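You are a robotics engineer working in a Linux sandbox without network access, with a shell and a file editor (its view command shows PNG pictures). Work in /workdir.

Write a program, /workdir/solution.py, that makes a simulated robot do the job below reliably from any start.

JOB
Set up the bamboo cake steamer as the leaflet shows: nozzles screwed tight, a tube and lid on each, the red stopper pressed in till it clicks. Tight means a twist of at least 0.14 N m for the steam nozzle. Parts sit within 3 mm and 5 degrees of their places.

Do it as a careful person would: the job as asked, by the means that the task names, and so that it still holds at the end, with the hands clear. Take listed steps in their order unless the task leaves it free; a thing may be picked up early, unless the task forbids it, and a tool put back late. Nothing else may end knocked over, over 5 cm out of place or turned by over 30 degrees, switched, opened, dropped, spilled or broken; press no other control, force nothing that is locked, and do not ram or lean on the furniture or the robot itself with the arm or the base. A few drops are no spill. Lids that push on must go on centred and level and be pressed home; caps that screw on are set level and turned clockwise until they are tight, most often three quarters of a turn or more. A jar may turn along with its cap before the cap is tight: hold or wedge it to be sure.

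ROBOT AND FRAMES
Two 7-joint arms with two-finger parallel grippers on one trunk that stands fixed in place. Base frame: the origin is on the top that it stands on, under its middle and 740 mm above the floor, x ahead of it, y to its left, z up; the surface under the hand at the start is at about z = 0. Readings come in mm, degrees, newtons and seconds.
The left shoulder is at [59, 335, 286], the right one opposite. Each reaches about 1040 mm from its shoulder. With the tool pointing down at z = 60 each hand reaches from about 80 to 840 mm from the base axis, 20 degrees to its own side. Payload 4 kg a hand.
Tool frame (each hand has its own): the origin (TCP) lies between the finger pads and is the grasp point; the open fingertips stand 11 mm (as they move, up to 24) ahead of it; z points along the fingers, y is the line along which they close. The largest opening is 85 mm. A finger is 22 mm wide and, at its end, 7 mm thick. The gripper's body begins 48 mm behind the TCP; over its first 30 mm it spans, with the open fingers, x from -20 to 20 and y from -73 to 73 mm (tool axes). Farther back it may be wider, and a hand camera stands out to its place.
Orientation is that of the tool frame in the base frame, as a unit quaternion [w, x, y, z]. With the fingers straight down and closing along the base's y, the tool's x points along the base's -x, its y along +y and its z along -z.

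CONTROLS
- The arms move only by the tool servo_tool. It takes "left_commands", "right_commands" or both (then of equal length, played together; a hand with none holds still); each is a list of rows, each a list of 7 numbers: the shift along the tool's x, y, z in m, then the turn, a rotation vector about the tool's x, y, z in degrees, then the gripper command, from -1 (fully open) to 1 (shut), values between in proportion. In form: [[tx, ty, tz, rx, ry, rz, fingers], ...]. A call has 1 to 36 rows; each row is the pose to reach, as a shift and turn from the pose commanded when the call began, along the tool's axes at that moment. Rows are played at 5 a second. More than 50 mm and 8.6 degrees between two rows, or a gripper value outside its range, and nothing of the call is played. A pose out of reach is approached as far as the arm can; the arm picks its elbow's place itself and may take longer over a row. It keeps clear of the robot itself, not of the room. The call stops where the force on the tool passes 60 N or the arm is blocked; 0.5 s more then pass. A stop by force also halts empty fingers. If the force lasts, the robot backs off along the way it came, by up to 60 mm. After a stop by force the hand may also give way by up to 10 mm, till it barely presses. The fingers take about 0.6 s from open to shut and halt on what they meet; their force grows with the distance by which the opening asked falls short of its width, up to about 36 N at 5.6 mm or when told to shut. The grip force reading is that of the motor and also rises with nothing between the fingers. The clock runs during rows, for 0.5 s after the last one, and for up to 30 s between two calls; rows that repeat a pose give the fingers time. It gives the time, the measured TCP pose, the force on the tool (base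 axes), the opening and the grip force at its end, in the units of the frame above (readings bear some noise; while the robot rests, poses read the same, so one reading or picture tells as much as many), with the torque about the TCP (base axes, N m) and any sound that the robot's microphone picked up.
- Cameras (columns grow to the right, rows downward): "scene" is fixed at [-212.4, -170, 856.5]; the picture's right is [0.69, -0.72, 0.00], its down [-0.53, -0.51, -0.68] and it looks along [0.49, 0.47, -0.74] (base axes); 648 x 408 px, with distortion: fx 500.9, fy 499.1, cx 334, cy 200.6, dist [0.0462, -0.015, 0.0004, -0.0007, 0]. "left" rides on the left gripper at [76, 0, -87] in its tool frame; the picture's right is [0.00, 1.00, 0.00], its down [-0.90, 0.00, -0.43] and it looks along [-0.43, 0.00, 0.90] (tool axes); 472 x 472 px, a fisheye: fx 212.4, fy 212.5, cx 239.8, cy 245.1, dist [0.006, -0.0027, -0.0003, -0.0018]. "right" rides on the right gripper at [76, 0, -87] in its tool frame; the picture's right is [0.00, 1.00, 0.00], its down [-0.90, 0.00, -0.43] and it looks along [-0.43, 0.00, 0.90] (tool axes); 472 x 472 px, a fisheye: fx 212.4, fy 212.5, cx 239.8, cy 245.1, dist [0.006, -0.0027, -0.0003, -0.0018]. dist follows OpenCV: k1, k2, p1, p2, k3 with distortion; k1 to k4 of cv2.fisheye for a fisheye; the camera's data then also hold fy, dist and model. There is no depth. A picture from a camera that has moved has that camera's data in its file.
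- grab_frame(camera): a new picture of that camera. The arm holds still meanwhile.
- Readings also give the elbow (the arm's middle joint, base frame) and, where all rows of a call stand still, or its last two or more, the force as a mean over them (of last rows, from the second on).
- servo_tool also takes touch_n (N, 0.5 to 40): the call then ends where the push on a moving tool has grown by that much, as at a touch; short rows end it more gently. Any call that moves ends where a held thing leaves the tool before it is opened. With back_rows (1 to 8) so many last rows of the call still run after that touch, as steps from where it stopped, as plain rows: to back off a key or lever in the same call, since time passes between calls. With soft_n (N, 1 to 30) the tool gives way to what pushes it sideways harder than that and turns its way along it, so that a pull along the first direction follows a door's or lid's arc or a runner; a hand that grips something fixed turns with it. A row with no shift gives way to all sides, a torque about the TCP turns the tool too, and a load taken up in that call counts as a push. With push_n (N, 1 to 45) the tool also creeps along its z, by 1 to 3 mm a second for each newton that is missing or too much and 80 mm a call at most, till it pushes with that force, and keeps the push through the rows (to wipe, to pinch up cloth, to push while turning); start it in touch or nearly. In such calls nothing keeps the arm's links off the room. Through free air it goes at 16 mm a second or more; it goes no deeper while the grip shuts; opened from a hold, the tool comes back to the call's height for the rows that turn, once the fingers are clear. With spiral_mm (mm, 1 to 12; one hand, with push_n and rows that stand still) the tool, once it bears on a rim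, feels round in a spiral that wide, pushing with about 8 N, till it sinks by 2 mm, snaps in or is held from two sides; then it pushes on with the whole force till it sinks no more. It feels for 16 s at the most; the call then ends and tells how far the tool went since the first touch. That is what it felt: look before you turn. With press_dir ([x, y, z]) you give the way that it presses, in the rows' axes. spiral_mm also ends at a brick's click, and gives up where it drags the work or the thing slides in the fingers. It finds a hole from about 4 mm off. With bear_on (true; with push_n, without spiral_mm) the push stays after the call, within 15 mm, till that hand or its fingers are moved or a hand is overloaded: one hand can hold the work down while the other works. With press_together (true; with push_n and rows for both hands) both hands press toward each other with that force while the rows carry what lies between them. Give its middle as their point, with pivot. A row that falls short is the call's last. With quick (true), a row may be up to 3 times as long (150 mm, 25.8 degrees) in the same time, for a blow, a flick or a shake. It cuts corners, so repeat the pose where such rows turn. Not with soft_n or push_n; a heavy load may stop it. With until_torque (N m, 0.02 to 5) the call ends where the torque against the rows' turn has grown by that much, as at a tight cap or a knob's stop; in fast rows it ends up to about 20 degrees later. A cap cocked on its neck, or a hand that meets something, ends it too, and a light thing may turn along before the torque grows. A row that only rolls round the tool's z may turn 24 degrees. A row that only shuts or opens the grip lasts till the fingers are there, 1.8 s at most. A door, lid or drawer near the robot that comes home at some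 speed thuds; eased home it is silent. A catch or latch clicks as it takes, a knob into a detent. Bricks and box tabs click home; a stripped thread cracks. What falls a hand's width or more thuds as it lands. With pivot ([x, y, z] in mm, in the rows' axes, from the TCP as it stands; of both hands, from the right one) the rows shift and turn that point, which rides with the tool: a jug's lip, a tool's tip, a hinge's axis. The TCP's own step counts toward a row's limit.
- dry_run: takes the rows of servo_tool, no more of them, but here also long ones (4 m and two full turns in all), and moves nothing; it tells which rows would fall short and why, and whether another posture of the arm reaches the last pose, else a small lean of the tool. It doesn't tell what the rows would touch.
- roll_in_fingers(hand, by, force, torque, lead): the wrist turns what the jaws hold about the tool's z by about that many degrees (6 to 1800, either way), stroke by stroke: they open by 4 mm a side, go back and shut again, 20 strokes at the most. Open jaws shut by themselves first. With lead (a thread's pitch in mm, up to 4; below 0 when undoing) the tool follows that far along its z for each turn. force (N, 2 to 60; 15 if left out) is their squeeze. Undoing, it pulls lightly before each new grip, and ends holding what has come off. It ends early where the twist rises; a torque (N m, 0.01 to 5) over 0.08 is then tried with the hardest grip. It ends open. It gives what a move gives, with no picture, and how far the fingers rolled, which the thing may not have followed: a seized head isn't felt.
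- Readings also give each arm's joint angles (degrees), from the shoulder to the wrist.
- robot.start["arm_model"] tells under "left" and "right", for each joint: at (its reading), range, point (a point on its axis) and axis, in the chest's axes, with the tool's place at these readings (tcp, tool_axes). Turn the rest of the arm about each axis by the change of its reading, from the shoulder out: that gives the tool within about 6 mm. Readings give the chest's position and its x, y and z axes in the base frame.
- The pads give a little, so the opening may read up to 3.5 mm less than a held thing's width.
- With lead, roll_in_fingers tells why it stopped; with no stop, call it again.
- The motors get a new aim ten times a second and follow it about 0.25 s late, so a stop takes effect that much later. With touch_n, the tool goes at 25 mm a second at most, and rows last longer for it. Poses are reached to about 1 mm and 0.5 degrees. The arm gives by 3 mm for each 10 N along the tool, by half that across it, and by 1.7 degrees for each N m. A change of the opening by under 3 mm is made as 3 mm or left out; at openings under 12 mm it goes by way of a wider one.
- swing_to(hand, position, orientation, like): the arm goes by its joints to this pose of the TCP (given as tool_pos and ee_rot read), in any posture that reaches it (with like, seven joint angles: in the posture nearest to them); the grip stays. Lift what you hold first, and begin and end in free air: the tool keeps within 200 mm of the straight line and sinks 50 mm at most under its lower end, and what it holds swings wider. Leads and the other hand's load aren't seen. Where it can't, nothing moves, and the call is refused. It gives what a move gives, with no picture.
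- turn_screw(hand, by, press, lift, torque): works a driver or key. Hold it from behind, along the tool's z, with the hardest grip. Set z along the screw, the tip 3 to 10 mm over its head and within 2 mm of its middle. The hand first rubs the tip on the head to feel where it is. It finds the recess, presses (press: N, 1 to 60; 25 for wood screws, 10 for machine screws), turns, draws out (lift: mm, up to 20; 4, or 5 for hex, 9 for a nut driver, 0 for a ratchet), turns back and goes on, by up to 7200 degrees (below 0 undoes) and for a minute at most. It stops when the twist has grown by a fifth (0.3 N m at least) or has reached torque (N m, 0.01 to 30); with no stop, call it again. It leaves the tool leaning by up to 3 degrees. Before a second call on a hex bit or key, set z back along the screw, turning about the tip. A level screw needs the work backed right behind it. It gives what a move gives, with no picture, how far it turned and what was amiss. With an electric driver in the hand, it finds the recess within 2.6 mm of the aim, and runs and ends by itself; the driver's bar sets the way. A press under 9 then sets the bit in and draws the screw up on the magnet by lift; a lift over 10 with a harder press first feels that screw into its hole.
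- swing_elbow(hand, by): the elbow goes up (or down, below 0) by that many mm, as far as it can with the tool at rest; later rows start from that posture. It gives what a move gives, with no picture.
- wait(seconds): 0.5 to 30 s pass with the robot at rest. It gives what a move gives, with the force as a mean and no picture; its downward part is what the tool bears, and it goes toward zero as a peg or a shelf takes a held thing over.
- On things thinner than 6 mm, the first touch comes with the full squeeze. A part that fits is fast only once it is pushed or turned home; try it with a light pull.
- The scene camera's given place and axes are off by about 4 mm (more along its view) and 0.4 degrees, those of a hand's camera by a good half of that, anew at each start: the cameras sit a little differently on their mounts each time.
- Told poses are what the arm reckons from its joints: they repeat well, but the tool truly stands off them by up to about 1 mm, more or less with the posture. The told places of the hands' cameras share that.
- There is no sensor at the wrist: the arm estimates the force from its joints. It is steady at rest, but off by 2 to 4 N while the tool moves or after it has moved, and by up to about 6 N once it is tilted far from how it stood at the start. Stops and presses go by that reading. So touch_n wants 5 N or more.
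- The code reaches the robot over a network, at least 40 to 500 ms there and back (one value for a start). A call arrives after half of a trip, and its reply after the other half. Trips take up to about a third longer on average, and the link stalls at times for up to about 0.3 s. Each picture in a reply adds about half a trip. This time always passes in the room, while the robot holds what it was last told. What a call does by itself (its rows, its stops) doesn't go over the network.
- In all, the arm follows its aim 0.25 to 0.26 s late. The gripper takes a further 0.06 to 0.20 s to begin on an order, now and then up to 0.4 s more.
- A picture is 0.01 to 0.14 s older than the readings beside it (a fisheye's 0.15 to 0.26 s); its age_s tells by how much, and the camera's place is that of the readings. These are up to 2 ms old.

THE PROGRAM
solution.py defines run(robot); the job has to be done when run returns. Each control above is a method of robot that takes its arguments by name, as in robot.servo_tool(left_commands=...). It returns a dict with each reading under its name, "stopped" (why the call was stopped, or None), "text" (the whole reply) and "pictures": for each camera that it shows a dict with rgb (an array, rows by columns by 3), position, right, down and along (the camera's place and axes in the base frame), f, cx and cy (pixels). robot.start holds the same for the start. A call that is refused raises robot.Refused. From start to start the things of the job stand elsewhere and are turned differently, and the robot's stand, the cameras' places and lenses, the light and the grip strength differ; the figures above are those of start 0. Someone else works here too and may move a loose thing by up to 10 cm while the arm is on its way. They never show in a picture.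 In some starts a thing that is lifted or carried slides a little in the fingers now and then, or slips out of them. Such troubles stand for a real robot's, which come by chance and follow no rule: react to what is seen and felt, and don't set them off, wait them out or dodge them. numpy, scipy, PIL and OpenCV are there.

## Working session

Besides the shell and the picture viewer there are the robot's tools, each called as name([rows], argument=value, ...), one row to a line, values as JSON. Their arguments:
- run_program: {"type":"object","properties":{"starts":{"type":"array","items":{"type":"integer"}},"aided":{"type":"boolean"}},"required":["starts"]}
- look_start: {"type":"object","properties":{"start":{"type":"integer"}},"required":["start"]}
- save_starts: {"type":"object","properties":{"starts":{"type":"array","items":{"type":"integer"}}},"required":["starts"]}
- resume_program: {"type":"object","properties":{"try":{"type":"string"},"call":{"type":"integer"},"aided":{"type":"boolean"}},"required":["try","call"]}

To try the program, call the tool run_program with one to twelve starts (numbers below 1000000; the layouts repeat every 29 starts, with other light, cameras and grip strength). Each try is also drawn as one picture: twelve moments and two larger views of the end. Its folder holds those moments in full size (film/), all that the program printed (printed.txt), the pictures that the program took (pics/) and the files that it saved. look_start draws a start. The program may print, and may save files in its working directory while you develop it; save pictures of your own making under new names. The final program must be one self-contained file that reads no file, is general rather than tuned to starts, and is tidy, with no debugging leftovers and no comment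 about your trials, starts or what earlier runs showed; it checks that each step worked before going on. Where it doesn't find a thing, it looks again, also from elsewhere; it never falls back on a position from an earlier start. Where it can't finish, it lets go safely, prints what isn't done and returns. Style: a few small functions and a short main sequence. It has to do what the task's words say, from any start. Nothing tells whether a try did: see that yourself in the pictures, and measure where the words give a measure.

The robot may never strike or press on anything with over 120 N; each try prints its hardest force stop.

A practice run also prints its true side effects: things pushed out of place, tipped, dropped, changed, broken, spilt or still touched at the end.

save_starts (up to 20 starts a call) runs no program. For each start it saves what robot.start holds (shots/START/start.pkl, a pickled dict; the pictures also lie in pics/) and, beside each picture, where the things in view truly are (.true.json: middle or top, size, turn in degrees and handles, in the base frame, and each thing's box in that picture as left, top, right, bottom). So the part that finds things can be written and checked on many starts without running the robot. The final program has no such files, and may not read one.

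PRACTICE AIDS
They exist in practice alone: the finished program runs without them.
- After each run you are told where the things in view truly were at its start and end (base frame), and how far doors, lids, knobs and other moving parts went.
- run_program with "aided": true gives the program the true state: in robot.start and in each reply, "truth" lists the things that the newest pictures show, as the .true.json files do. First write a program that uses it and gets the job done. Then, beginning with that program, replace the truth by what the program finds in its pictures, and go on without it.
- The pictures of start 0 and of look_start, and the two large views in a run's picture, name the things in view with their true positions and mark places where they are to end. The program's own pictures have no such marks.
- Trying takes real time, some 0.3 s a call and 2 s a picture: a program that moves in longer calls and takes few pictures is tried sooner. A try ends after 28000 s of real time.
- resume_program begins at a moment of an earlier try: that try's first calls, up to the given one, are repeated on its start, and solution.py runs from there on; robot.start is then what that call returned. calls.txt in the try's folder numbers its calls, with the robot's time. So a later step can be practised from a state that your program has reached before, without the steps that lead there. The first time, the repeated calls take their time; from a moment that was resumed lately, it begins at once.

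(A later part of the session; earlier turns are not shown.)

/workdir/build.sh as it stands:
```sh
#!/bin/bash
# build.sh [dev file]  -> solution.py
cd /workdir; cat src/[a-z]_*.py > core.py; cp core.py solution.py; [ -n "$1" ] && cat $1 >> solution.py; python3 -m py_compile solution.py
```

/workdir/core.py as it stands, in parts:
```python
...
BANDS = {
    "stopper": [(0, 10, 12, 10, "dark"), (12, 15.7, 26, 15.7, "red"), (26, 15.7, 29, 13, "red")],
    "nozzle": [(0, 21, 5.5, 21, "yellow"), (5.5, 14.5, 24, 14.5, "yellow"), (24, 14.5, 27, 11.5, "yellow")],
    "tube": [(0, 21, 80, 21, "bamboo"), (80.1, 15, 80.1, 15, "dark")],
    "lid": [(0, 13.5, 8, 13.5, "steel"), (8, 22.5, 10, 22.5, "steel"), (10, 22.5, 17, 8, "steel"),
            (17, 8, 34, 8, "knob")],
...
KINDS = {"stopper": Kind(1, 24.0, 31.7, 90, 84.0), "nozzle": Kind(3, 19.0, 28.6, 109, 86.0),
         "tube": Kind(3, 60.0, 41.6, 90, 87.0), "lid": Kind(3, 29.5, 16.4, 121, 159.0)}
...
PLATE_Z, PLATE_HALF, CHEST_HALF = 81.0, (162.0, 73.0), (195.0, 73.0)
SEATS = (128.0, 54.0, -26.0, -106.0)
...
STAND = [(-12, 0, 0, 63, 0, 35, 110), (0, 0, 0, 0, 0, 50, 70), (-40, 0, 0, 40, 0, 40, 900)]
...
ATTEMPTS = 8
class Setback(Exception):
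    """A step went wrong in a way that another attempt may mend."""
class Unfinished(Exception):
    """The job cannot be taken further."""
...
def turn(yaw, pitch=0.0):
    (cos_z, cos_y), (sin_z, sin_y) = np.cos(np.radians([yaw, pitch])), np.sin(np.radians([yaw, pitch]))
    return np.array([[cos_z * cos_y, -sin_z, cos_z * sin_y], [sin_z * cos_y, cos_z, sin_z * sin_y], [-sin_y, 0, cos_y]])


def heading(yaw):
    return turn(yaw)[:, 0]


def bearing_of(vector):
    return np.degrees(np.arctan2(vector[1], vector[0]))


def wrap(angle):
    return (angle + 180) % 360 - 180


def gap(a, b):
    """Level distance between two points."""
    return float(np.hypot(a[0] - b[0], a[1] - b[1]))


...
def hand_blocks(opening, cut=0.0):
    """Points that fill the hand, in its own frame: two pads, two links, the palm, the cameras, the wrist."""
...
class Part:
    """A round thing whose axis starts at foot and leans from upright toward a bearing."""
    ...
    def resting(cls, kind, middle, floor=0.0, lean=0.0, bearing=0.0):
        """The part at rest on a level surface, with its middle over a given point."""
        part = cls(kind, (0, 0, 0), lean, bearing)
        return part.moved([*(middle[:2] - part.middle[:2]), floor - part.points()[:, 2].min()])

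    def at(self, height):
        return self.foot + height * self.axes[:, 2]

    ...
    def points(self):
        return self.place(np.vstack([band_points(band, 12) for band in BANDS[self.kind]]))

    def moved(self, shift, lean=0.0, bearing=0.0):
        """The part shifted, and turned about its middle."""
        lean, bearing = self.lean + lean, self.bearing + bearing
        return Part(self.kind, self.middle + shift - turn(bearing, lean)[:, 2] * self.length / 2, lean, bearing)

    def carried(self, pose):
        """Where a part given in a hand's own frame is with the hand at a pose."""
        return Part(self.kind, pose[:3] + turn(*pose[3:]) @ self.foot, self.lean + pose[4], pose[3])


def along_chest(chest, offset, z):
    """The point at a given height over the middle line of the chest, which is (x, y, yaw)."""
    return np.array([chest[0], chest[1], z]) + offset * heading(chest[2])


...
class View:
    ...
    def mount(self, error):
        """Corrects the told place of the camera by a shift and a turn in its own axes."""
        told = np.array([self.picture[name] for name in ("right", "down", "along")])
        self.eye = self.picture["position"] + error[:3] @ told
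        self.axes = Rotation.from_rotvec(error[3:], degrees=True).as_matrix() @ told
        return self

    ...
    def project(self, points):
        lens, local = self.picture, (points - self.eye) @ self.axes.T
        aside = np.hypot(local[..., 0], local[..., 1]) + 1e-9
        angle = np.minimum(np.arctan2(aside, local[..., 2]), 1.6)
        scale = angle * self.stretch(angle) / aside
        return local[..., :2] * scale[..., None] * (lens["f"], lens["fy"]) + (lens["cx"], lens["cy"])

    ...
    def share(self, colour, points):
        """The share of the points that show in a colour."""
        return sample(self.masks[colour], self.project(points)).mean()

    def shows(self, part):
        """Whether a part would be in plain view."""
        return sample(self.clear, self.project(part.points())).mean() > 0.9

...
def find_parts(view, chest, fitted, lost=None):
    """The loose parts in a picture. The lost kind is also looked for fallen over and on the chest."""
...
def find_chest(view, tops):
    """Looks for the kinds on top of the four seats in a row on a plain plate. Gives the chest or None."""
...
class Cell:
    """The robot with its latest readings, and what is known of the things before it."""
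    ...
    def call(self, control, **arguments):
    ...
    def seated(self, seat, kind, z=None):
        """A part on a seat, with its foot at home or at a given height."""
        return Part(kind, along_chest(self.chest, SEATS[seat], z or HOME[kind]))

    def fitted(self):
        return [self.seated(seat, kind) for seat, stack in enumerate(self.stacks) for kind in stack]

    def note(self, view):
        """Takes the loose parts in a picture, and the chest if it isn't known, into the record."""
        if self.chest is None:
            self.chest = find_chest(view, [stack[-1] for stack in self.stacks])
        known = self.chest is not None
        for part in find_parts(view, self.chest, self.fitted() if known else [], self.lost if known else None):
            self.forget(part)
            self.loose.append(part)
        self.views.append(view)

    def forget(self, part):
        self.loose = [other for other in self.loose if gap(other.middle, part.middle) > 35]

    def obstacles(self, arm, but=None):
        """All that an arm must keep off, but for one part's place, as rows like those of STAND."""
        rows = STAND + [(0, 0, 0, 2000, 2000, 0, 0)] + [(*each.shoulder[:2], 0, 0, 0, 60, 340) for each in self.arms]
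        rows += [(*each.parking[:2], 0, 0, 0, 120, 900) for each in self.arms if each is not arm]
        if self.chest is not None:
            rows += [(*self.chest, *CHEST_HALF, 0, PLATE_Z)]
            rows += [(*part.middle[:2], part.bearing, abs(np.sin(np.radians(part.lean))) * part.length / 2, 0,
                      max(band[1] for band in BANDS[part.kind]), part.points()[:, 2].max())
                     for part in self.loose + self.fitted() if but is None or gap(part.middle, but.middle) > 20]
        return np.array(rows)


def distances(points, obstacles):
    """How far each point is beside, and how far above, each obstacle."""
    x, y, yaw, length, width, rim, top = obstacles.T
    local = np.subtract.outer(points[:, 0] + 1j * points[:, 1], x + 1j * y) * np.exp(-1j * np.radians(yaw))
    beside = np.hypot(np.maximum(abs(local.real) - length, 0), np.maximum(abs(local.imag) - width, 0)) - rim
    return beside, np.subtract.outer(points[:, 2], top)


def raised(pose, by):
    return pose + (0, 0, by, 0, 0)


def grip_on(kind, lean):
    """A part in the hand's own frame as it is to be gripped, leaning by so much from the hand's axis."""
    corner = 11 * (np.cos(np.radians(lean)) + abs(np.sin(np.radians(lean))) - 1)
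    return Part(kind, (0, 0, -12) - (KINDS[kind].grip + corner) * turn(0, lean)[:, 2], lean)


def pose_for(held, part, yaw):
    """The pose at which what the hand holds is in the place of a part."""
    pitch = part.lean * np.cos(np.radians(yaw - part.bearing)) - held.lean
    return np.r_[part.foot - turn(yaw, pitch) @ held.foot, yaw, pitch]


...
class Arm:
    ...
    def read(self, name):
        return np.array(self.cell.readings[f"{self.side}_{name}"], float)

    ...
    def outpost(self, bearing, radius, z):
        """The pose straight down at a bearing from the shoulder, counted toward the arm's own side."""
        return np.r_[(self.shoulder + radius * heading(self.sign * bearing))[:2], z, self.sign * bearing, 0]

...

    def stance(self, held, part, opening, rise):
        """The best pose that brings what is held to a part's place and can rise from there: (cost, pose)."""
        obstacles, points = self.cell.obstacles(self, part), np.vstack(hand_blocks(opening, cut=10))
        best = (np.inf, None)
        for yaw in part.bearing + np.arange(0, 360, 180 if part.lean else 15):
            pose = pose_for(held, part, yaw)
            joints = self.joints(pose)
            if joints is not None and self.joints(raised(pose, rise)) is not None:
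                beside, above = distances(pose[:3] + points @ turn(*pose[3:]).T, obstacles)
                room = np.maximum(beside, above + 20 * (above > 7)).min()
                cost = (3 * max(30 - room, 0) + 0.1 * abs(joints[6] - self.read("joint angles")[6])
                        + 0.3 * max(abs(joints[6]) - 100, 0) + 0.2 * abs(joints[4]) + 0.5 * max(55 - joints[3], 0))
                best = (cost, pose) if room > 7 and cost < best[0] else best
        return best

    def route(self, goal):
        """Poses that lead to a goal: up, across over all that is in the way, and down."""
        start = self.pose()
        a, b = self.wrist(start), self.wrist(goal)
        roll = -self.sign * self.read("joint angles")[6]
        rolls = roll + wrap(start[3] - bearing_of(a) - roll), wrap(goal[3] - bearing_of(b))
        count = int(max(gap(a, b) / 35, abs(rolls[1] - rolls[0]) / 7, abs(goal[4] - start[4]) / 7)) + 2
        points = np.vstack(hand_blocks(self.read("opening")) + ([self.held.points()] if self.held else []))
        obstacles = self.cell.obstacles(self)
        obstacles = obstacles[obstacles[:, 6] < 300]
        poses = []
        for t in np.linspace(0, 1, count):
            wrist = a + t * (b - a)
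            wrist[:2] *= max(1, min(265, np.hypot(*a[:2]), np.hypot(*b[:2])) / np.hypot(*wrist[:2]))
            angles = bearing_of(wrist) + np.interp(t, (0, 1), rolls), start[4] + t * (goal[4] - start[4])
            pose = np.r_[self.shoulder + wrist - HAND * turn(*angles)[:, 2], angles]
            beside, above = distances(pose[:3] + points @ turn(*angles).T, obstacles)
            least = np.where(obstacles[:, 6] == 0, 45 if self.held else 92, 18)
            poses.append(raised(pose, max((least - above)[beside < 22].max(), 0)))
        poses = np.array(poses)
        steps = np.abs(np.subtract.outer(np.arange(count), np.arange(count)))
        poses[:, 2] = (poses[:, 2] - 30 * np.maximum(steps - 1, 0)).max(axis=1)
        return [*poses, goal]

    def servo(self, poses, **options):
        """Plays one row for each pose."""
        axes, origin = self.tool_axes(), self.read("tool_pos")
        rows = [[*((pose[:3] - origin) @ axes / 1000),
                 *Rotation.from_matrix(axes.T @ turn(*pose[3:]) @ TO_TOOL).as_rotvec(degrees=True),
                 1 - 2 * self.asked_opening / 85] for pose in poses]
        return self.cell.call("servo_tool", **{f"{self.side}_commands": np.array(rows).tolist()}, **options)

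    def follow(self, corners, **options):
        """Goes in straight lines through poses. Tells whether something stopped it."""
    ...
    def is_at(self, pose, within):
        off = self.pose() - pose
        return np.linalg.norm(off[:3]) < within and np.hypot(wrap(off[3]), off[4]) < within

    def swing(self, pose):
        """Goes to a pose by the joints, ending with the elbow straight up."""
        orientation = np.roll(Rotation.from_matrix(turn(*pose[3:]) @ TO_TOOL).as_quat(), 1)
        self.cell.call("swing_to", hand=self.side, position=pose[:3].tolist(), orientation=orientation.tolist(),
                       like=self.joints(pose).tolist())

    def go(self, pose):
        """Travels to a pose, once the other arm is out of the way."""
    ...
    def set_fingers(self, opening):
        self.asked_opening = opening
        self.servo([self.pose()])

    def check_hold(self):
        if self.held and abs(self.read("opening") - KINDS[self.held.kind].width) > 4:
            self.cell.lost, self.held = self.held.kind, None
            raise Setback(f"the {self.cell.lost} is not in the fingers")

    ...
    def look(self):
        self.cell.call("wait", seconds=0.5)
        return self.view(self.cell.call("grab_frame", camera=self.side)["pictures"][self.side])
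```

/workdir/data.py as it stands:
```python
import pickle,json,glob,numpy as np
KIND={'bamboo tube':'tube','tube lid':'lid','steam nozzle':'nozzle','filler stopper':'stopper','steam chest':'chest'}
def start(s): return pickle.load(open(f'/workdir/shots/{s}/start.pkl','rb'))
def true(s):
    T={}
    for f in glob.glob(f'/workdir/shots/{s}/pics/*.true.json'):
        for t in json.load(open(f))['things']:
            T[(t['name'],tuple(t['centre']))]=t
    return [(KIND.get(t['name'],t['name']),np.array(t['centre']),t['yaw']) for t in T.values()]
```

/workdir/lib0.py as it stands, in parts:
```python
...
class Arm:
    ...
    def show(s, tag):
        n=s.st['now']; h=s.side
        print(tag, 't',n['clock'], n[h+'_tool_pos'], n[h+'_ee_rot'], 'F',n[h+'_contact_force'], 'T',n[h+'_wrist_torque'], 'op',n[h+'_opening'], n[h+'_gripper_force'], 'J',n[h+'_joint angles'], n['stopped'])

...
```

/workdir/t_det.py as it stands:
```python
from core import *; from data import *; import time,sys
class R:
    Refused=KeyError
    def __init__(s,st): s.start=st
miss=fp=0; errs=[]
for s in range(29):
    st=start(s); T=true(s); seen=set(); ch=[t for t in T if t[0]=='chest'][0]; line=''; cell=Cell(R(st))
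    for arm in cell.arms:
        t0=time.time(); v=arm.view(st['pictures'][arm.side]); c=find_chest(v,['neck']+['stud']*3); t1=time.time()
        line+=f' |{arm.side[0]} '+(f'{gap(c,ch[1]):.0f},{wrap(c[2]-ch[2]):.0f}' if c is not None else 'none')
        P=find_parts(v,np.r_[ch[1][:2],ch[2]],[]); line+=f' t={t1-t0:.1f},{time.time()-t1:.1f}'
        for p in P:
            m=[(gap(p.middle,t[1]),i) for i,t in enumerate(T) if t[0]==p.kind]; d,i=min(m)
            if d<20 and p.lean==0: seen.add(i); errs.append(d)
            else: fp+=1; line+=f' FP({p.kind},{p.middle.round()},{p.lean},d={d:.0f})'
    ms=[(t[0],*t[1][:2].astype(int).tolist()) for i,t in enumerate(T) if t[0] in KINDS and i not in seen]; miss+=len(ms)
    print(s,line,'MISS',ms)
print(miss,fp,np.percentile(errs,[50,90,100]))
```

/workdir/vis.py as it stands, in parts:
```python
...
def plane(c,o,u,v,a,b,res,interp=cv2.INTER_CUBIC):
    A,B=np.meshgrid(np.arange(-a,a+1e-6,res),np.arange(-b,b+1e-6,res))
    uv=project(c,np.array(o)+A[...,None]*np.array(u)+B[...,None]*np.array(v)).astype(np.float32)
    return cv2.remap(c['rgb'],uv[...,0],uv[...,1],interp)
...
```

```bash
cd /workdir; python3 - <<'EOF'
s=open('src/c_world.py').read()
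a=s.index('    def forget(self, part):'); b=s.index('def distances(')
s=s[:a]+'''    def forget(self, part):
        self.loose = [other for other in self.loose if gap(other.middle, part.middle) > 35]

    def lacks(self, kinds):
        """Whether the chest or any part of these kinds has yet to be found."""
        known = [part.kind for part in self.loose] + sum(self.stacks, [])
        return self.chest is None or any(known.count(kind) < KINDS[kind].count for kind in kinds)

    def obstacles(self, arm, but=None):
        """All that an arm must keep off, but for what is in one part's place, as rows like those of STAND."""
        rows = STAND + [(0, 0, 0, 2000, 2000, 0, 0)] + [(*each.shoulder[:2], 0, 0, 0, 60, 340) for each in self.arms]
        rows += [(*each.parking[:2], 0, 0, 0, 120, 900) for each in self.arms if each is not arm]
        rows += [] if self.chest is None else [(*self.chest, *CHEST_HALF, 0, PLATE_Z)]
        rows += [(*part.middle[:2], part.bearing, np.sin(np.radians(part.lean)) * part.length / 2, 0,
                  max(band[1] for band in BANDS[part.kind]), part.points()[:, 2].max())
                 for part in self.loose + self.fitted() if but is None or gap(part.middle, but.middle) > 20]
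        return np.array(rows)


'''+s[b:]
s=s.replace('''        return [self.seated(seat, kind) for seat, stack in enumerate(self.stacks) for kind in stack]
''','''        stacks = [] if self.chest is None else self.stacks
        return [self.seated(seat, kind) for seat, stack in enumerate(stacks) for kind in stack]

    def top(self, seat):
        return self.seated(seat, self.stacks[seat][-1])
''')
s=s.replace('''        if self.chest is None:
            self.chest = find_chest(view, [stack[-1] for stack in self.stacks])
        known = self.chest is not None
        for part in find_parts(view, self.chest, self.fitted() if known else [], self.lost if known else None):
''','''        chest = find_chest(view, [stack[-1] for stack in self.stacks])
        if chest is not None and (self.chest is None or gap(chest, self.chest) > 15 or abs(wrap(chest[2] - self.chest[2])) > 4):
            self.chest = chest
        for part in find_parts(view, self.chest, self.fitted(), self.lost):
''')
s=s.replace('''and the chest if it isn't known, into''','''and the chest if it is new there, into''')
s=s.replace('''def raised(pose, by):
    return pose + (0, 0, by, 0, 0)
''','''def room(points, pose, obstacles):
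    """The least room round points of a hand at a pose. What they just pass over counts as well clear."""
    beside, above = distances(pose[:3] + points @ turn(*pose[3:]).T, obstacles)
    return np.maximum(beside, above + 20 * (above > 7)).min()


def raised(pose, up, back=0.0):
    """The pose higher up, and drawn back from its camera side."""
    return pose + np.r_[-back * heading(pose[3])[:2], up, 0, 0]
''')
open('src/c_world.py','w').write(s)
s=open('src/d_arm.py').read()
a=s.index('    def stance('); b=s.index('    def route(')
s=s[:a]+'''    def stance(self, held, part, opening, away):
        """The best pose that puts what is held in a part's place and can be raised by away: (cost, pose)."""
        obstacles, hand = self.cell.obstacles(self, part), np.vstack(hand_blocks(opening, cut=10))
        best = (np.inf, None)
        for yaw in part.bearing + np.arange(0, 360, 180 if part.lean else 15):
            pose = pose_for(held, part, yaw)
            joints = self.joints(pose)
            if joints is not None and self.joints(raised(pose, *away)) is not None:
                least = min(room(hand, pose, obstacles), room(np.r_[hand, held.points()], raised(pose, *away), obstacles))
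                cost = (3 * max(30 - least, 0) + 0.1 * abs(joints[6] - self.read("joint angles")[6])
                        + 0.3 * max(abs(joints[6]) - 100, 0) + 0.2 * abs(joints[4]) + 0.5 * max(55 - joints[3], 0))
                best = (cost, pose) if least > 7 and cost < best[0] else best
        return best

'''+s[b:]
open('src/d_arm.py','w').write(s)
EOF
cat > src/e_skills.py <<'EOF'

# ---------------------------------------------------------------- looking round

def survey(cell, kinds):
    """Looks from one place after another until the chest and all parts of these kinds are found."""
    for arm, (bearing, radius) in product(cell.arms, ((35, 370), (-10, 330), (-60, 330), (-25, 520), (70, 330))):
        if cell.lacks(kinds):
            arm.go(arm.outpost(bearing, radius, 300))
            cell.note(arm.look())


def calibrate(arm):
    """Finds how the hand's camera truly sits, and where the chest is, by looking at it from four sides."""
    cell = arm.cell
    spot = min((cell.top(seat).foot for seat in range(4)), key=lambda foot: abs(gap(foot, arm.shoulder) - 450))
    poses = [np.r_[spot[:2], 175, bearing_of(spot - arm.shoulder) + roll, 0] for roll in (-120, -40, 40, 120)]
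    if any(arm.joints(pose) is None for pose in poses):
        return
    marks = []
    for pose in poses:
        arm.go(pose)
        view = arm.look()
        cell.note(view)
        found = {seat: sight(view, cell.top(seat), 20) for seat in range(4) if view.shows(cell.top(seat))}
        marks += [(view, seat, part.middle[2], view.project(part.middle)) for seat, part in found.items() if part]

    def misses(values):
        return np.concatenate([view.mount(values[3:]).project(along_chest(cell.chest + values[:3], SEATS[seat], z)) - pixel
                               for view, seat, z, pixel in marks] + [values[3:] / (8, 8, 8, 1, 1, 1)])

    if len(marks) < 6:
        raise Setback("the seats of the chest do not show")
    values = least_squares(misses, np.zeros(9), loss="soft_l1", f_scale=0.3).x
    cell.chest, arm.camera_error = cell.chest + values[:3], values[3:]


def look_over(arm, seat):
    """Looks at a seat from just above, and tells whether what should be on top of it is home there."""
    expected = arm.cell.top(seat)
    view = arm.look()
    found = sight(view, expected, 8)
    return found is not None and gap(found.foot, expected.foot) < 2.5


# ---------------------------------------------------------------- picking and placing

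def spread(kind):
    return KINDS[kind].width + 22


def hover(part):
    """How far above its grip the hand looks at a part."""
    return (max(60, 115 - part.at(KINDS[part.kind].grip)[2] - 12),)


def seat_stance(arm, held, seat):
    """The cost and the pose of setting a held part on a seat, and the way from there to where the hand looks."""
    top, kind = arm.cell.top(seat), held.kind
    away = (top.at(top.length)[2] - KINDS[kind].set_on + 22, 45)
    if abs(held.lean) > 14:
        return np.inf, None, away
    return *arm.stance(held, arm.cell.seated(seat, kind, KINDS[kind].set_on), spread(kind), away), away


def best_grip(cell, part, seat, leans):
    """The best way to take a part, best of all straight on to its seat: (cost, arm, held, pose)."""
    ways = []
    for arm, lean in product(cell.arms, leans):
        held = grip_on(part.kind, lean)
        cost, pose = arm.stance(held, part.moved([0, 0, 4 * bool(part.lean)]), spread(part.kind), hover(part))
        if pose is not None:
            cost += 2 * abs(lean) + min(seat_stance(arm, held, seat)[0], 300) + 15 * arm.is_at(arm.parking, 30)
            ways.append((cost, arm, held, pose))
    return min(ways, key=lambda way: way[0], default=(np.inf, None, None, None))


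def choose(cell, kind, seat):
    """The next part of a kind, from right to left, with the way to take it."""
    for _ in range(2):
        for part in sorted((part for part in cell.loose if part.kind == kind), key=lambda part: part.middle[1]):
            leans = (-60, -50, -40, 40, 50, 60, 70) if part.lean else (0, -10, 10, -20, 20, -30, 30, -40, 40, 50)
            cost, *way = best_grip(cell, part, seat, leans)
            if cost < np.inf:
                return part, *way
        cell.lost = kind
        survey(cell, [kind])
    raise Unfinished(f"no {kind} is found within reach")


def pick(cell, kind, seat):
    part, arm, held, pose = choose(cell, kind, seat)
    arm.asked_opening = spread(kind)
    arm.go(raised(pose, *hover(part)))
    view = arm.look()
    cell.forget(part)
    cell.note(view)
    near = next((other for other in cell.loose if gap(other.middle, part.middle) < 35), part)
    exact = sight(view, near, 12)
    if exact is None or (exact.kind, exact.lean) != (kind, part.lean) or gap(exact.middle, part.middle) > 20:
        raise Setback(f"the {kind} is not as it was seen")
    pose = pose_for(held, exact.moved([0, 0, 4 * bool(part.lean)]), pose[3] + wrap(exact.bearing - part.bearing))
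    if arm.follow([raised(pose, *hover(part)), pose], touch_n=9):
        raise Setback("the fingers met something")
    arm.set_fingers(0)
    cell.forget(part)
    pose = arm.pose()
    arm.held = Part(kind, (exact.foot - pose[:3]) @ turn(*pose[3:]) * (1, 0, 1), held.lean)
    arm.check_hold()
    return arm


def measure_hold(arm, view):
    """Measures how the held part sits in the fingers. Tells how far it has slid."""
    def model(values):
        return arm.held.moved([values[0], 0, values[1]], lean=values[2])

    values, quality = fit_edges(view, lambda values: model(values).carried(view.pose), (3, 4, 4), (8, 5, 3, 2))
    slid = np.linalg.norm(model(values).points() - arm.held.points(), axis=1).max() if quality > 0.3 else np.inf
    arm.held = model(values) if 2.5 < slid < np.inf else arm.held
    return slid


def let_go(arm, rise):
    """Opens the fingers and draws the hand up."""
    kind, arm.held = arm.held.kind, None
    arm.set_fingers(spread(kind))
    arm.follow([raised(arm.pose(), rise)])


def free_spots(arm, seat):
    """Bare places on the table, those on the way to a seat first."""
    cell = arm.cell
    spots = np.array(list(product(range(120, 560, 25), range(-600, 601, 25), [0.0])))
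    beside, _ = distances(spots, np.array([row for row in cell.obstacles(arm) if row[6] > 0]))
    ring = 40 * np.array([heading(yaw) for yaw in range(0, 360, 30)])
    spots = sorted(spots[beside.min(axis=1) > 50], key=lambda spot: gap(spot, cell.top(seat).foot) + gap(spot, arm.pose()))
    return (spot for spot in spots if any(view.share("table", spot + ring) > 0.9 for view in cell.views))


def set_down(arm, seat):
    """Stands the held part on the table where it can be taken straight and brought to its seat."""
    cell, kind = arm.cell, arm.held.kind
    measure_hold(arm, arm.look())
    held = arm.held.moved(0, lean=np.clip(arm.held.lean, -45, 55) - arm.held.lean)
    for spot in free_spots(arm, seat):
        part = Part(kind, spot)
        cost, pose = arm.stance(held, part, spread(kind), (60,))
        if cost < 80 and best_grip(cell, part, seat, (0, -10, 10))[0] < 200:
            arm.go(raised(pose, 25))
            arm.follow([raised(pose, -10)], touch_n=6)
            arm.check_hold()
            let_go(arm, 80)
            cell.loose.append(part)
            return
    raise Unfinished(f"there is no free place to stand the {kind}")


def insert(arm, seat):
    """Lowers the held part on to its seat and lets go. Tells whether it went on."""
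    cell, kind = arm.cell, arm.held.kind
    _, pose, away = seat_stance(arm, arm.held, seat)
    if pose is None:
        return False
    arm.go(raised(pose, *away))
    view = arm.look()
    found = sight(view, cell.top(seat), 20)
    if found is None:
        raise Setback("the seat is not where it was")
    cell.chest[:2] += (found.foot - cell.top(seat).foot)[:2]
    if measure_hold(arm, view) > 8:
        return False
    pose = pose_for(arm.held, cell.seated(seat, kind, KINDS[kind].set_on), pose[3])
    arm.follow([raised(pose, away[0]), raised(pose, away[0] - 15)])
    arm.follow([raised(pose, away[0] - 16)])
    arm.check_hold()
    arm.follow([raised(pose, -6)], touch_n=7)
    arm.check_hold()
    if arm.pose()[2] > pose[2] + 3:
        arm.follow([raised(pose, away[0])])
        return False
    return True


# ---------------------------------------------------------------- making fast

def press_stopper(arm):
    """Presses the stopper down with the shut fingertips, ever harder, until it clicks."""
    cell, stopper = arm.cell, arm.cell.top(0)
    tips = [Part("stopper", (0, 0, -24) - stopper.length * turn(0, lean)[:, 2], lean) for lean in (0, -10, 10)]
    _, pose = min((arm.stance(held, stopper, 0, (30,)) for held in tips), key=lambda way: way[0])
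    arm.asked_opening = 0
    arm.go(raised(pose, 20))
    arm.follow([raised(pose, -6)], touch_n=6)
    for force in (20, 33, 45):
        if force == 20 or "snap" not in cell.heard:
            arm.servo([arm.pose()] * 6, push_n=force)
    arm.asked_opening = spread("stopper")
    arm.follow([raised(pose, 10), raised(pose, 45)])


def screw_nozzle(arm, seat):
    """Turns the nozzle on a seat clockwise until it is tight."""
    cell = arm.cell
    _, pose = arm.stance(grip_on("nozzle", 0), cell.seated(seat, "nozzle", 87), 45, (60,))
    arm.asked_opening = 45
    arm.follow([pose])
    for _ in range(3):
        reply = cell.call("roll_in_fingers", hand=arm.side, by=1300, force=20, torque=0.25, lead=1.5)
        if "rose to" in reply["text"]:
            break
    arm.set_fingers(spread("nozzle"))
    arm.follow([raised(arm.pose(), 60)])


def recover(cell):
    """After a setback: draws the working hand up and looks at what is below it."""
    for arm in cell.arms:
        if not arm.is_at(arm.parking, 30):
            if not arm.held:
                arm.set_fingers(max(arm.read("opening"), 60))
            arm.follow([raised(arm.pose(), max(260 - arm.pose()[2], 0))])
            cell.note(arm.look())


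def fit(cell, kind, seat):
    """Brings a part of a kind to a seat and makes it fast there."""
    for _ in range(ATTEMPTS):
        try:
            arm = next((arm for arm in cell.arms if arm.held), None) or pick(cell, kind, seat)
            cell.heard = ""
            if not insert(arm, seat):
                set_down(arm, seat)
                continue
            cell.stacks[seat].append(kind)
            let_go(arm, 0 if kind == "nozzle" else 30 if kind == "stopper" else 60)
            if kind == "stopper":
                press_stopper(arm)
            if kind == "nozzle":
                screw_nozzle(arm, seat)
            look_over(arm, seat)
            cell.lost = None
            return
        except Setback as setback:
            print(f"{kind}: {setback}")
            recover(cell)
    raise Unfinished(f"the {kind} does not go on")


def run(robot):
    cell = Cell(robot)
    for arm in cell.arms:
        cell.note(arm.view(robot.start["pictures"][arm.side]))
    for arm in cell.arms:
        arm.swing(arm.parking)
    survey(cell, KINDS)
    for arm in cell.arms:
        calibrate(arm)
    studs = sorted((1, 2, 3), key=lambda seat: cell.top(seat).foot[1])
    for kind, seat in [("stopper", 0), *product(("nozzle", "tube", "lid"), studs)]:
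        fit(cell, kind, seat)
    for arm in cell.arms:
        arm.go(arm.parking)
EOF
cat > dev.py <<'EOF'


# ======================= dev hooks
import time as _time, traceback as _tb
np.set_printoptions(precision=1, suppress=True, linewidth=200)
_BASE = {'stopped', 'text', 'clock', 'pictures', 'truth', 'chest position', 'chest axes'}
_S = dict(n=0, t0=_time.time(), truth=None)
_NAME = {'tube': 'bamboo tube', 'lid': 'tube lid', 'nozzle': 'steam nozzle', 'stopper': 'filler stopper'}
_call = Cell.call
def _dcall(self, control, **kw):
    _S['n'] += 1
    if _S['n'] > 900 or self.readings['clock'] > 1500: raise SystemExit('budget')
    r = _call(self, control, **kw)
    side = kw.get('hand') or kw.get('camera') or ('left' if 'left_commands' in kw else 'right')
    if control == 'grab_frame':
        _S['truth'] = r.get('truth'); print(f"  #{_S['n']} pic {side}")
    elif control != 'wait':
        arm = self.arms[side == 'right']
        ex = {k: v for k, v in r.items() if k not in _BASE and not k.startswith(('left_', 'right_', 'stopped in')) and 'joints allow' not in k}
        opt = {k: (len(v) if k.endswith('commands') else v) for k, v in kw.items() if k not in ('hand', 'position', 'orientation', 'like')}
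        print(f"  #{_S['n']} {r['clock']} {side[0]} {control[:7]} {' '.join(f'{k[:5]}={v}' for k, v in opt.items())} {arm.pose()} F{arm.read('contact_force')} Tz{arm.read('wrist_torque')[2]:.2f} o{arm.read('opening')} J{arm.read('joint angles').round().astype(int)} {(r['stopped'] or '')[:90]} {ex or ''}")
    return r
Cell.call = _dcall
def _true(kind, at):
    for t in _S['truth'] or []:
        if t['name'] == _NAME.get(kind) and gap(t['centre'], at) < 30: return f"true {t['centre']} tilt {t['tilt']} z {t['foot_top_z']}"
    return ''
_fit_edges, _match, _sight = fit_edges, match, sight
def fit_edges(*a):
    r = _fit_edges(*a); _S['fe'] = r; return r
def match(*a):
    r = _match(*a); _S['m'] = r[0]; return r
def sight(view, part, *a):
    r = _sight(view, part, *a)
    print(f"    sight {part.kind} at {part.middle} score {_S['m']:.2f} q {_S['fe'][1]:.2f} ->", r and (r.middle - part.middle), r and (r.lean, round(r.bearing)), _true(part.kind, part.middle))
    return r
def _wrapf(name, show):
    f = globals()[name]
    def g(*a):
        t = _time.process_time(); r = f(*a); print(f"    {name}: {show(r, *a)} cpu {_time.process_time() - t:.1f}"); return r
    globals()[name] = g
_wrapf('measure_hold', lambda r, arm, view: f"slid {r:.1f} values {_S['fe'][0]} q {_S['fe'][1]:.2f} held {arm.held.foot} {arm.held.lean:.0f} model {arm.held.carried(view.pose).middle} {_true(arm.held.kind, view.pose)}")
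_wrapf('calibrate', lambda r, arm: f"{arm.side} err {arm.camera_error.round(2).tolist()} chest {arm.cell.chest}")
_wrapf('choose', lambda r, *a: f"{r[0].kind} {r[0].middle} lean {r[0].lean} {r[1].side} held lean {r[2].lean} pose {r[3]}")
_wrapf('find_parts', lambda r, *a: [(p.kind, *p.middle[:2].round().astype(int).tolist(), *([p.lean, p.bearing] if p.lean else [])) for p in r])
_wrapf('look_over', lambda r, *a: r)
_wrapf('insert', lambda r, *a: r)
_fit = fit
def fit(cell, kind, seat):
    print(f"== {kind} seat {seat} clock {cell.readings['clock']} real {_time.time() - _S['t0']:.0f}"); return _fit(cell, kind, seat)
_run = run
def run(robot):
    _S.update(n=0, t0=_time.time())
    try: _run(robot)
    except (Exception, SystemExit): print(_tb.format_exc())
    print('calls', _S['n'], 'real', round(_time.time() - _S['t0']))
EOF
./build.sh; cat > t_plan.py <<'EOF'
from core import *; from data import *; import time,sys
np.set_printoptions(precision=0,suppress=True)
class R:
    Refused=KeyError
    def __init__(s,st): s.start=st
for s in range(29):
    st=start(s); T=true(s); ch=[t for t in T if t[0]=='chest'][0]; cell=Cell(R(st)); cell.chest=np.r_[ch[1][:2],ch[2]]
    cell.loose=[Part.resting(k,c) for k,c,y in T if k in KINDS]; cell.views=[a.view(st['pictures'][a.side]) for a in cell.arms]
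    studs = sorted((1, 2, 3), key=lambda seat: cell.top(seat).foot[1]); line=''; t0=time.time()
    for kind, seat in [("stopper", 0), *product(("nozzle", "tube", "lid"), studs)]:
        P=sorted((p for p in cell.loose if p.kind==kind),key=lambda p:p.middle[1])
        if not P: line+=' ??'; cell.stacks[seat].append(kind); continue
        part=P[0]; cost,arm,held,pose=best_grip(cell,part,seat,(0, -10, 10, -20, 20, -30, 30, -40, 40, 50))
        cell.forget(part)
        if arm is None: line+=f' NONE({kind},{part.middle})'
        else:
            line+=f' {arm.side[0]}{held.lean or ""}'+(f'[{cost:.0f}]' if cost>70 and cost<300 else '')
            if seat_stance(arm,held,seat)[1] is None:
                cell.readings[arm.side+'_tool_pos']=pose[:3]
                for n,spot in enumerate(free_spots(arm,seat)):
                    p=Part(kind,spot); c,_=arm.stance(held,p,spread(kind),(60,))
                    if c<80 and best_grip(cell,p,seat,(0,-10,10))[0]<200: line+=f'->{spot[:2]}'; break
                else: line+='->NOSPOT'
        cell.stacks[seat].append(kind)
    print(s,line,f'{time.time()-t0:.1f}s')
EOF
python3 t_plan.py
```

```text
0  r l l-20->[395. 525.] l-10 r l l r l-10 r-10->[195. 150.] 4.5s
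1  l r[76] l r r l r-20->[220. 325.] l l r 3.1s
2  l l l l-30->[245. 425.] l r10[147] l l l l 3.2s
3  r l l r l10 r l l l l 3.1s
4  r l r r r l l r l l 3.0s
5  l r r l r r-10[116] l r r l-20->[295. 350.] 2.7s
6  r-10 l l l-10 r r r10[109] l-20->[ 120. -200.] l l 2.9s
7  r l r r r l l r r l 2.9s
8  r l-20->[ 195. -225.] l l10 r NONE(tube,[113.  -8.  40.]) l r l l-30->[195. 325.] 3.0s
9  l l10[76] r-10 r r l r r l l 2.8s
10  r l-10[113] l l r l l l l l 3.2s
11  r r l-10 r l l r r r-20->[ 270. -325.] l 3.1s
12  l r r r-10[113] r l-10 l-30->[295. 325.] r l l 2.9s
13  r l-10 r l l-10 l r l l[95] r 3.0s
14  l l r l-10 r l l l l l-10 3.1s
15  r l10 l r r l l l10 l l 3.0s
16  l l10 l l r r-10[140] l-10 l l l 2.8s
17  l l r r r l l l l l 3.0s
18  l l r l l l r r r r 2.9s
19  r l-10 r-10[122] l-10 r r l r l l 2.9s
20  l r l r-10 r l l-20->[295. 325.] l-10[111] l l 3.1s
21  r NONE(nozzle,[105.  21.  14.]) r r l l l r l l 3.0s
22  r-10 l r l r l l-30->[295. 275.] l l l 3.1s
23  r-10 r l r-10 r r r r l-10[108] r 2.6s
24  r l l l r l-20->[320. 300.] l l l l 3.2s
25  l-10 l l l-10 l l l r-10->[245. 250.] l l 4.0s
26  r l r l r r-10[99] l r r l 3.0s
27  r l l[70] r r l r r-10 l NONE(lid,[102. -14.  17.]) 2.8s
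28  r r l l r r l l l r 3.0s
```

```bash
cd /workdir; python3 - <<'EOF'
import cv2,numpy as np
from data import *; import vis
ims=[]
for s in (27,21,8):
    st=start(s); c=st['pictures']['scene']; im=c['rgb'][:,:,::-1]
    ims.append(cv2.resize(im[230:408,250:490],None,fx=2,fy=2,interpolation=cv2.INTER_CUBIC))
row2=[]
for s,h in ((27,'left'),(21,'right'),(8,'right')):
    c=start(s)['pictures'][h]; im=vis.plane(c,(60,0,0),(0,-1,0),(-1,0,0),119.5,119.5,.5)[:,:,::-1].copy(); print(c['position'])
    for x in (50,75,100): cv2.line(im,(0,int(239-(x-60)*2)),(30,int(239-(x-60)*2)),(0,255,0))
    row2.append(cv2.resize(im,(480,480)))
cv2.imwrite('pics/t.png',np.vstack([np.hstack(ims),np.hstack(row2)]))
EOF
```

```text
[465.9  24.8 385.1]
[ 286.8 -512.   420.2]
[ 355.3 -160.9  400.3]
```

View /workdir/pics/t.png

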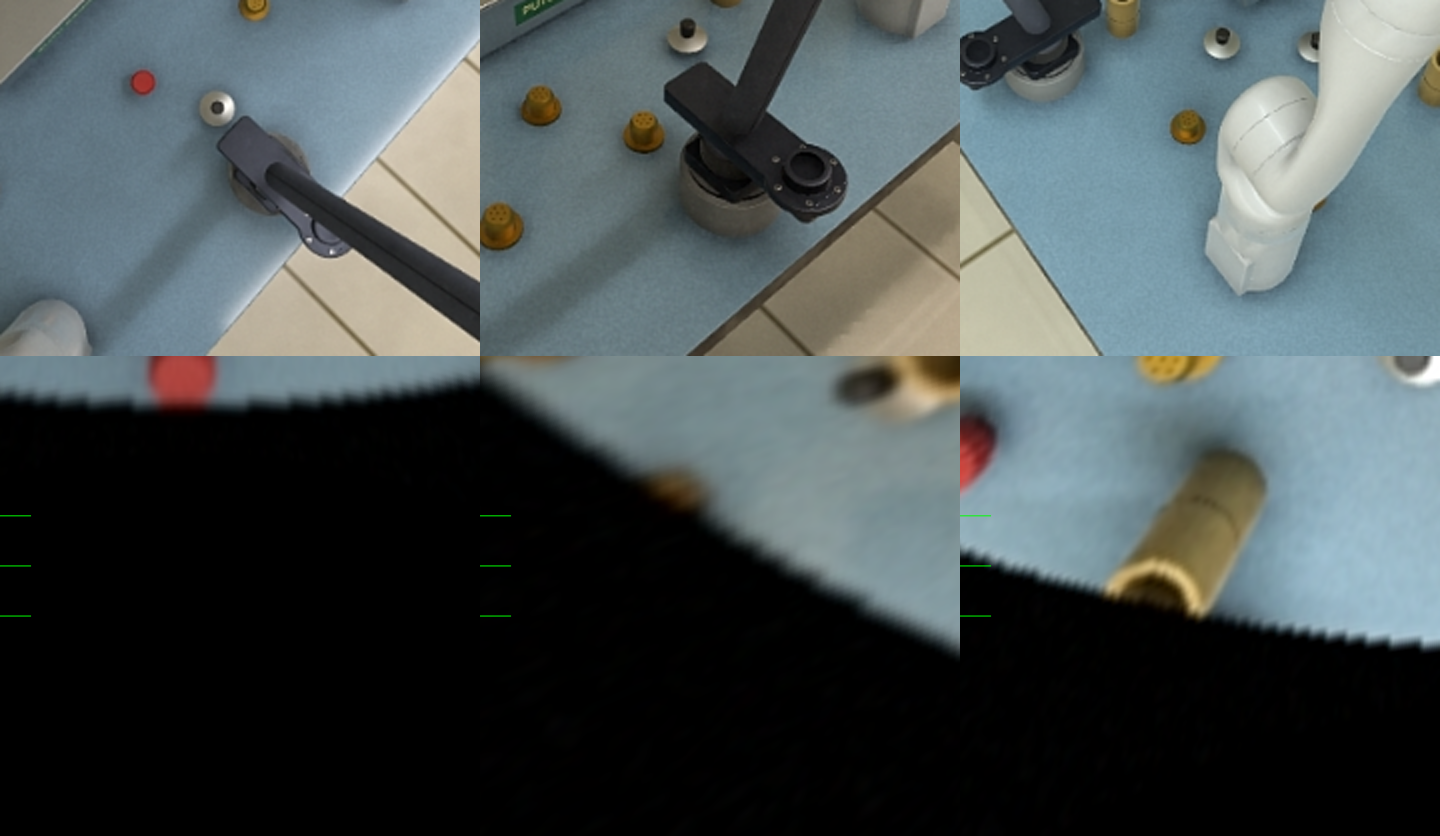

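```bash
cd /workdir; ./build.sh dev.py
```

```text
(no output)
```

run_program(starts=[24], aided=true)

```text
start 24: the program ran to its end; ended at 147 s after 87 calls; force stops 0; side effects: putu stopper is still touched; picture: runs/010_start24/film.png
truly, at the start (base frame, mm): steam chest middle [445.0, 145.0, 48.0], turned -98.0 degrees; bamboo tube middle [362.0, 432.0, 40.0], turned -11.0 degrees; tube lid middle [180.0, -117.0, 17.0], turned 41.0 degrees; bamboo tube middle [191.0, 404.0, 40.0], turned 38.0 degrees; tube lid middle [290.0, -112.0, 17.0], turned -14.0 degrees; bamboo tube middle [420.0, -197.0, 40.0], turned -164.0 degrees; tube lid middle [486.0, 390.0, 17.0], turned 85.0 degrees; steam nozzle middle [233.0, 62.0, 14.0], turned -132.0 degrees; steam nozzle middle [279.0, -25.0, 14.0], turned -83.0 degrees; steam nozzle middle [357.0, 510.0, 14.0], turned -11.0 degrees; filler stopper middle [257.0, 201.0, 15.0], turned -87.0 degrees; leaflet middle [692.0, 45.0, 133.0], turned -90.0 degrees; grated palm sugar jar middle [710.0, 470.0, 55.0], turned -96.0 degrees
truly, at the end (base frame, mm): steam chest middle [445.0, 145.0, 48.0], turned -98.0 degrees; bamboo tube middle [362.0, 432.0, 40.0], turned -11.0 degrees; tube lid middle [180.0, -117.0, 17.0], turned 41.0 degrees; bamboo tube middle [191.0, 404.0, 40.0], turned 38.0 degrees; tube lid middle [290.0, -112.0, 17.0], turned -14.0 degrees; bamboo tube middle [420.0, -197.0, 40.0], turned -164.0 degrees; tube lid middle [486.0, 390.0, 17.0], turned 85.0 degrees; steam nozzle middle [233.0, 62.0, 14.0], turned -132.0 degrees; steam nozzle middle [279.0, -25.0, 14.0], turned -83.0 degrees; steam nozzle middle [357.0, 510.0, 14.0], turned -11.0 degrees; filler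 stopper middle [684.0, -103.0, 222.0], turned -146.0 degrees; leaflet middle [724.0, 43.0, 133.0], turned -90.0 degrees; kopitiam cup middle [697.0, -432.0, 33.0], turned -60.0 degrees; grated palm sugar jar middle [710.0, 470.0, 55.0], turned -96.0 degrees; coarse rice flour box middle [730.0, 600.0, 80.0], turned -82.0 degrees
cpu 0.0
  #70 127.8 r servo_t right=4 [ 680.3  -99.3  160.2 -224.7   10.6] F[-3.6 -1.8 11.8] Tz-0.29 o31.2 J[ 26  52   2  52   8  72 109]  
  #71 129.1 r servo_t right=3 [ 679.3  -99.3  158.8 -225.1    9.9] F[-7.8 -0.6 16.3] Tz-0.16 o31.2 J[ 25  52   2  52   8  72 108]  
  #72 130.3 r servo_t right=3 [ 679.3  -99.1  158.2 -224.8    9.9] F[-12.2  -0.5  21.4] Tz-0.13 o31.2 J[ 25  53   2  52   8  72 109]  
stopper: the arm does not get there
  #73 131.6 r servo_t right=3 [ 683.4 -101.6  244.6 -225.4    9.5] F[0.5 2.6 1.2] Tz-0.24 o31.2 J[ 25  53   2  35   8  90 111]  
  #75 pic right
    find_parts: [] cpu 0.0
  #76 134.7 r servo_t right=4 [ 680.1  -99.1  159.9 -224.8   10.2] F[-3.9 -0.6 10.5] Tz-0.06 o31.2 J[ 26  53   3  52   7  72 109]  
  #77 136.0 r servo_t right=3 [ 679.1  -98.9  158.3 -224.8   10.2] F[-6.7 -0.3 14.2] Tz-0.07 o31.2 J[ 26  52   3  52   7  71 109]  
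  #78 137.3 r servo_t right=3 [ 678.9  -98.7  158.1 -225.    10. ] F[-10.3   0.9  19.8] Tz-0.13 o31.2 J[ 26  53   3  51   7  72 109]  
stopper: the arm does not get there
  #79 138.6 r servo_t right=3 [ 683.  -101.5  246.6 -225.2    9.6] F[1.  0.3 1.4] Tz-0.24 o31.2 J[ 25  53   2  35   7  90 112]  
  #81 pic right
    find_parts: [] cpu 0.0
  #82 141.7 r servo_t right=4 [ 680.   -99.9  159.8 -225.    10.3] F[-4.4 -0.2  9. ] Tz-0.11 o31.2 J[ 26  52   4  52   7  72 109]  
  #83 143.1 r servo_t right=3 [ 679.8  -99.7  158.9 -225.2   10.3] F[-7.3 -2.1 14.9] Tz-0.10 o31.2 J[ 26  53   4  52   7  72 109]  
  #84 144.4 r servo_t right=3 [ 679.2  -99.8  158.4 -224.7    9.8] F[-12.1  -1.2  19.7] Tz-0.08 o31.2 J[ 26  53   3  52   7  72 110]  
stopper: the arm does not get there
  #85 145.7 r servo_t right=3 [ 682.1 -100.5  245.2 -224.7    9.3] F[1.2 0.9 0.1] Tz-0.24 o31.2 J[ 25  52   3  36   7  89 112]  
  #87 pic right
    find_parts: [] cpu 0.0
Traceback (most recent call last):
  File "solution.py", line 927, in run
    try: _run(robot)
         ~~~~^^^^^^^
  File "solution.py", line 871, in run
    fit(cell, kind, seat)
    ~~~^^^^^^^^^^^^^^^^^^
  File "solution.py", line 923, in fit
    print(f"== {kind} seat {seat} clock {cell.readings['clock']} real {_time.time() - _S['t0']:.0f}"); return _fit(cell, kind, seat)
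                                                                                                              ~~~~^^^^^^^^^^^^^^^^^^
  File "solution.py", line 857, in fit
    raise Unfinished(f"the {kind} does not go on")
<run_path>.Unfinished: the stopper does not go on

calls 87 real 122
```

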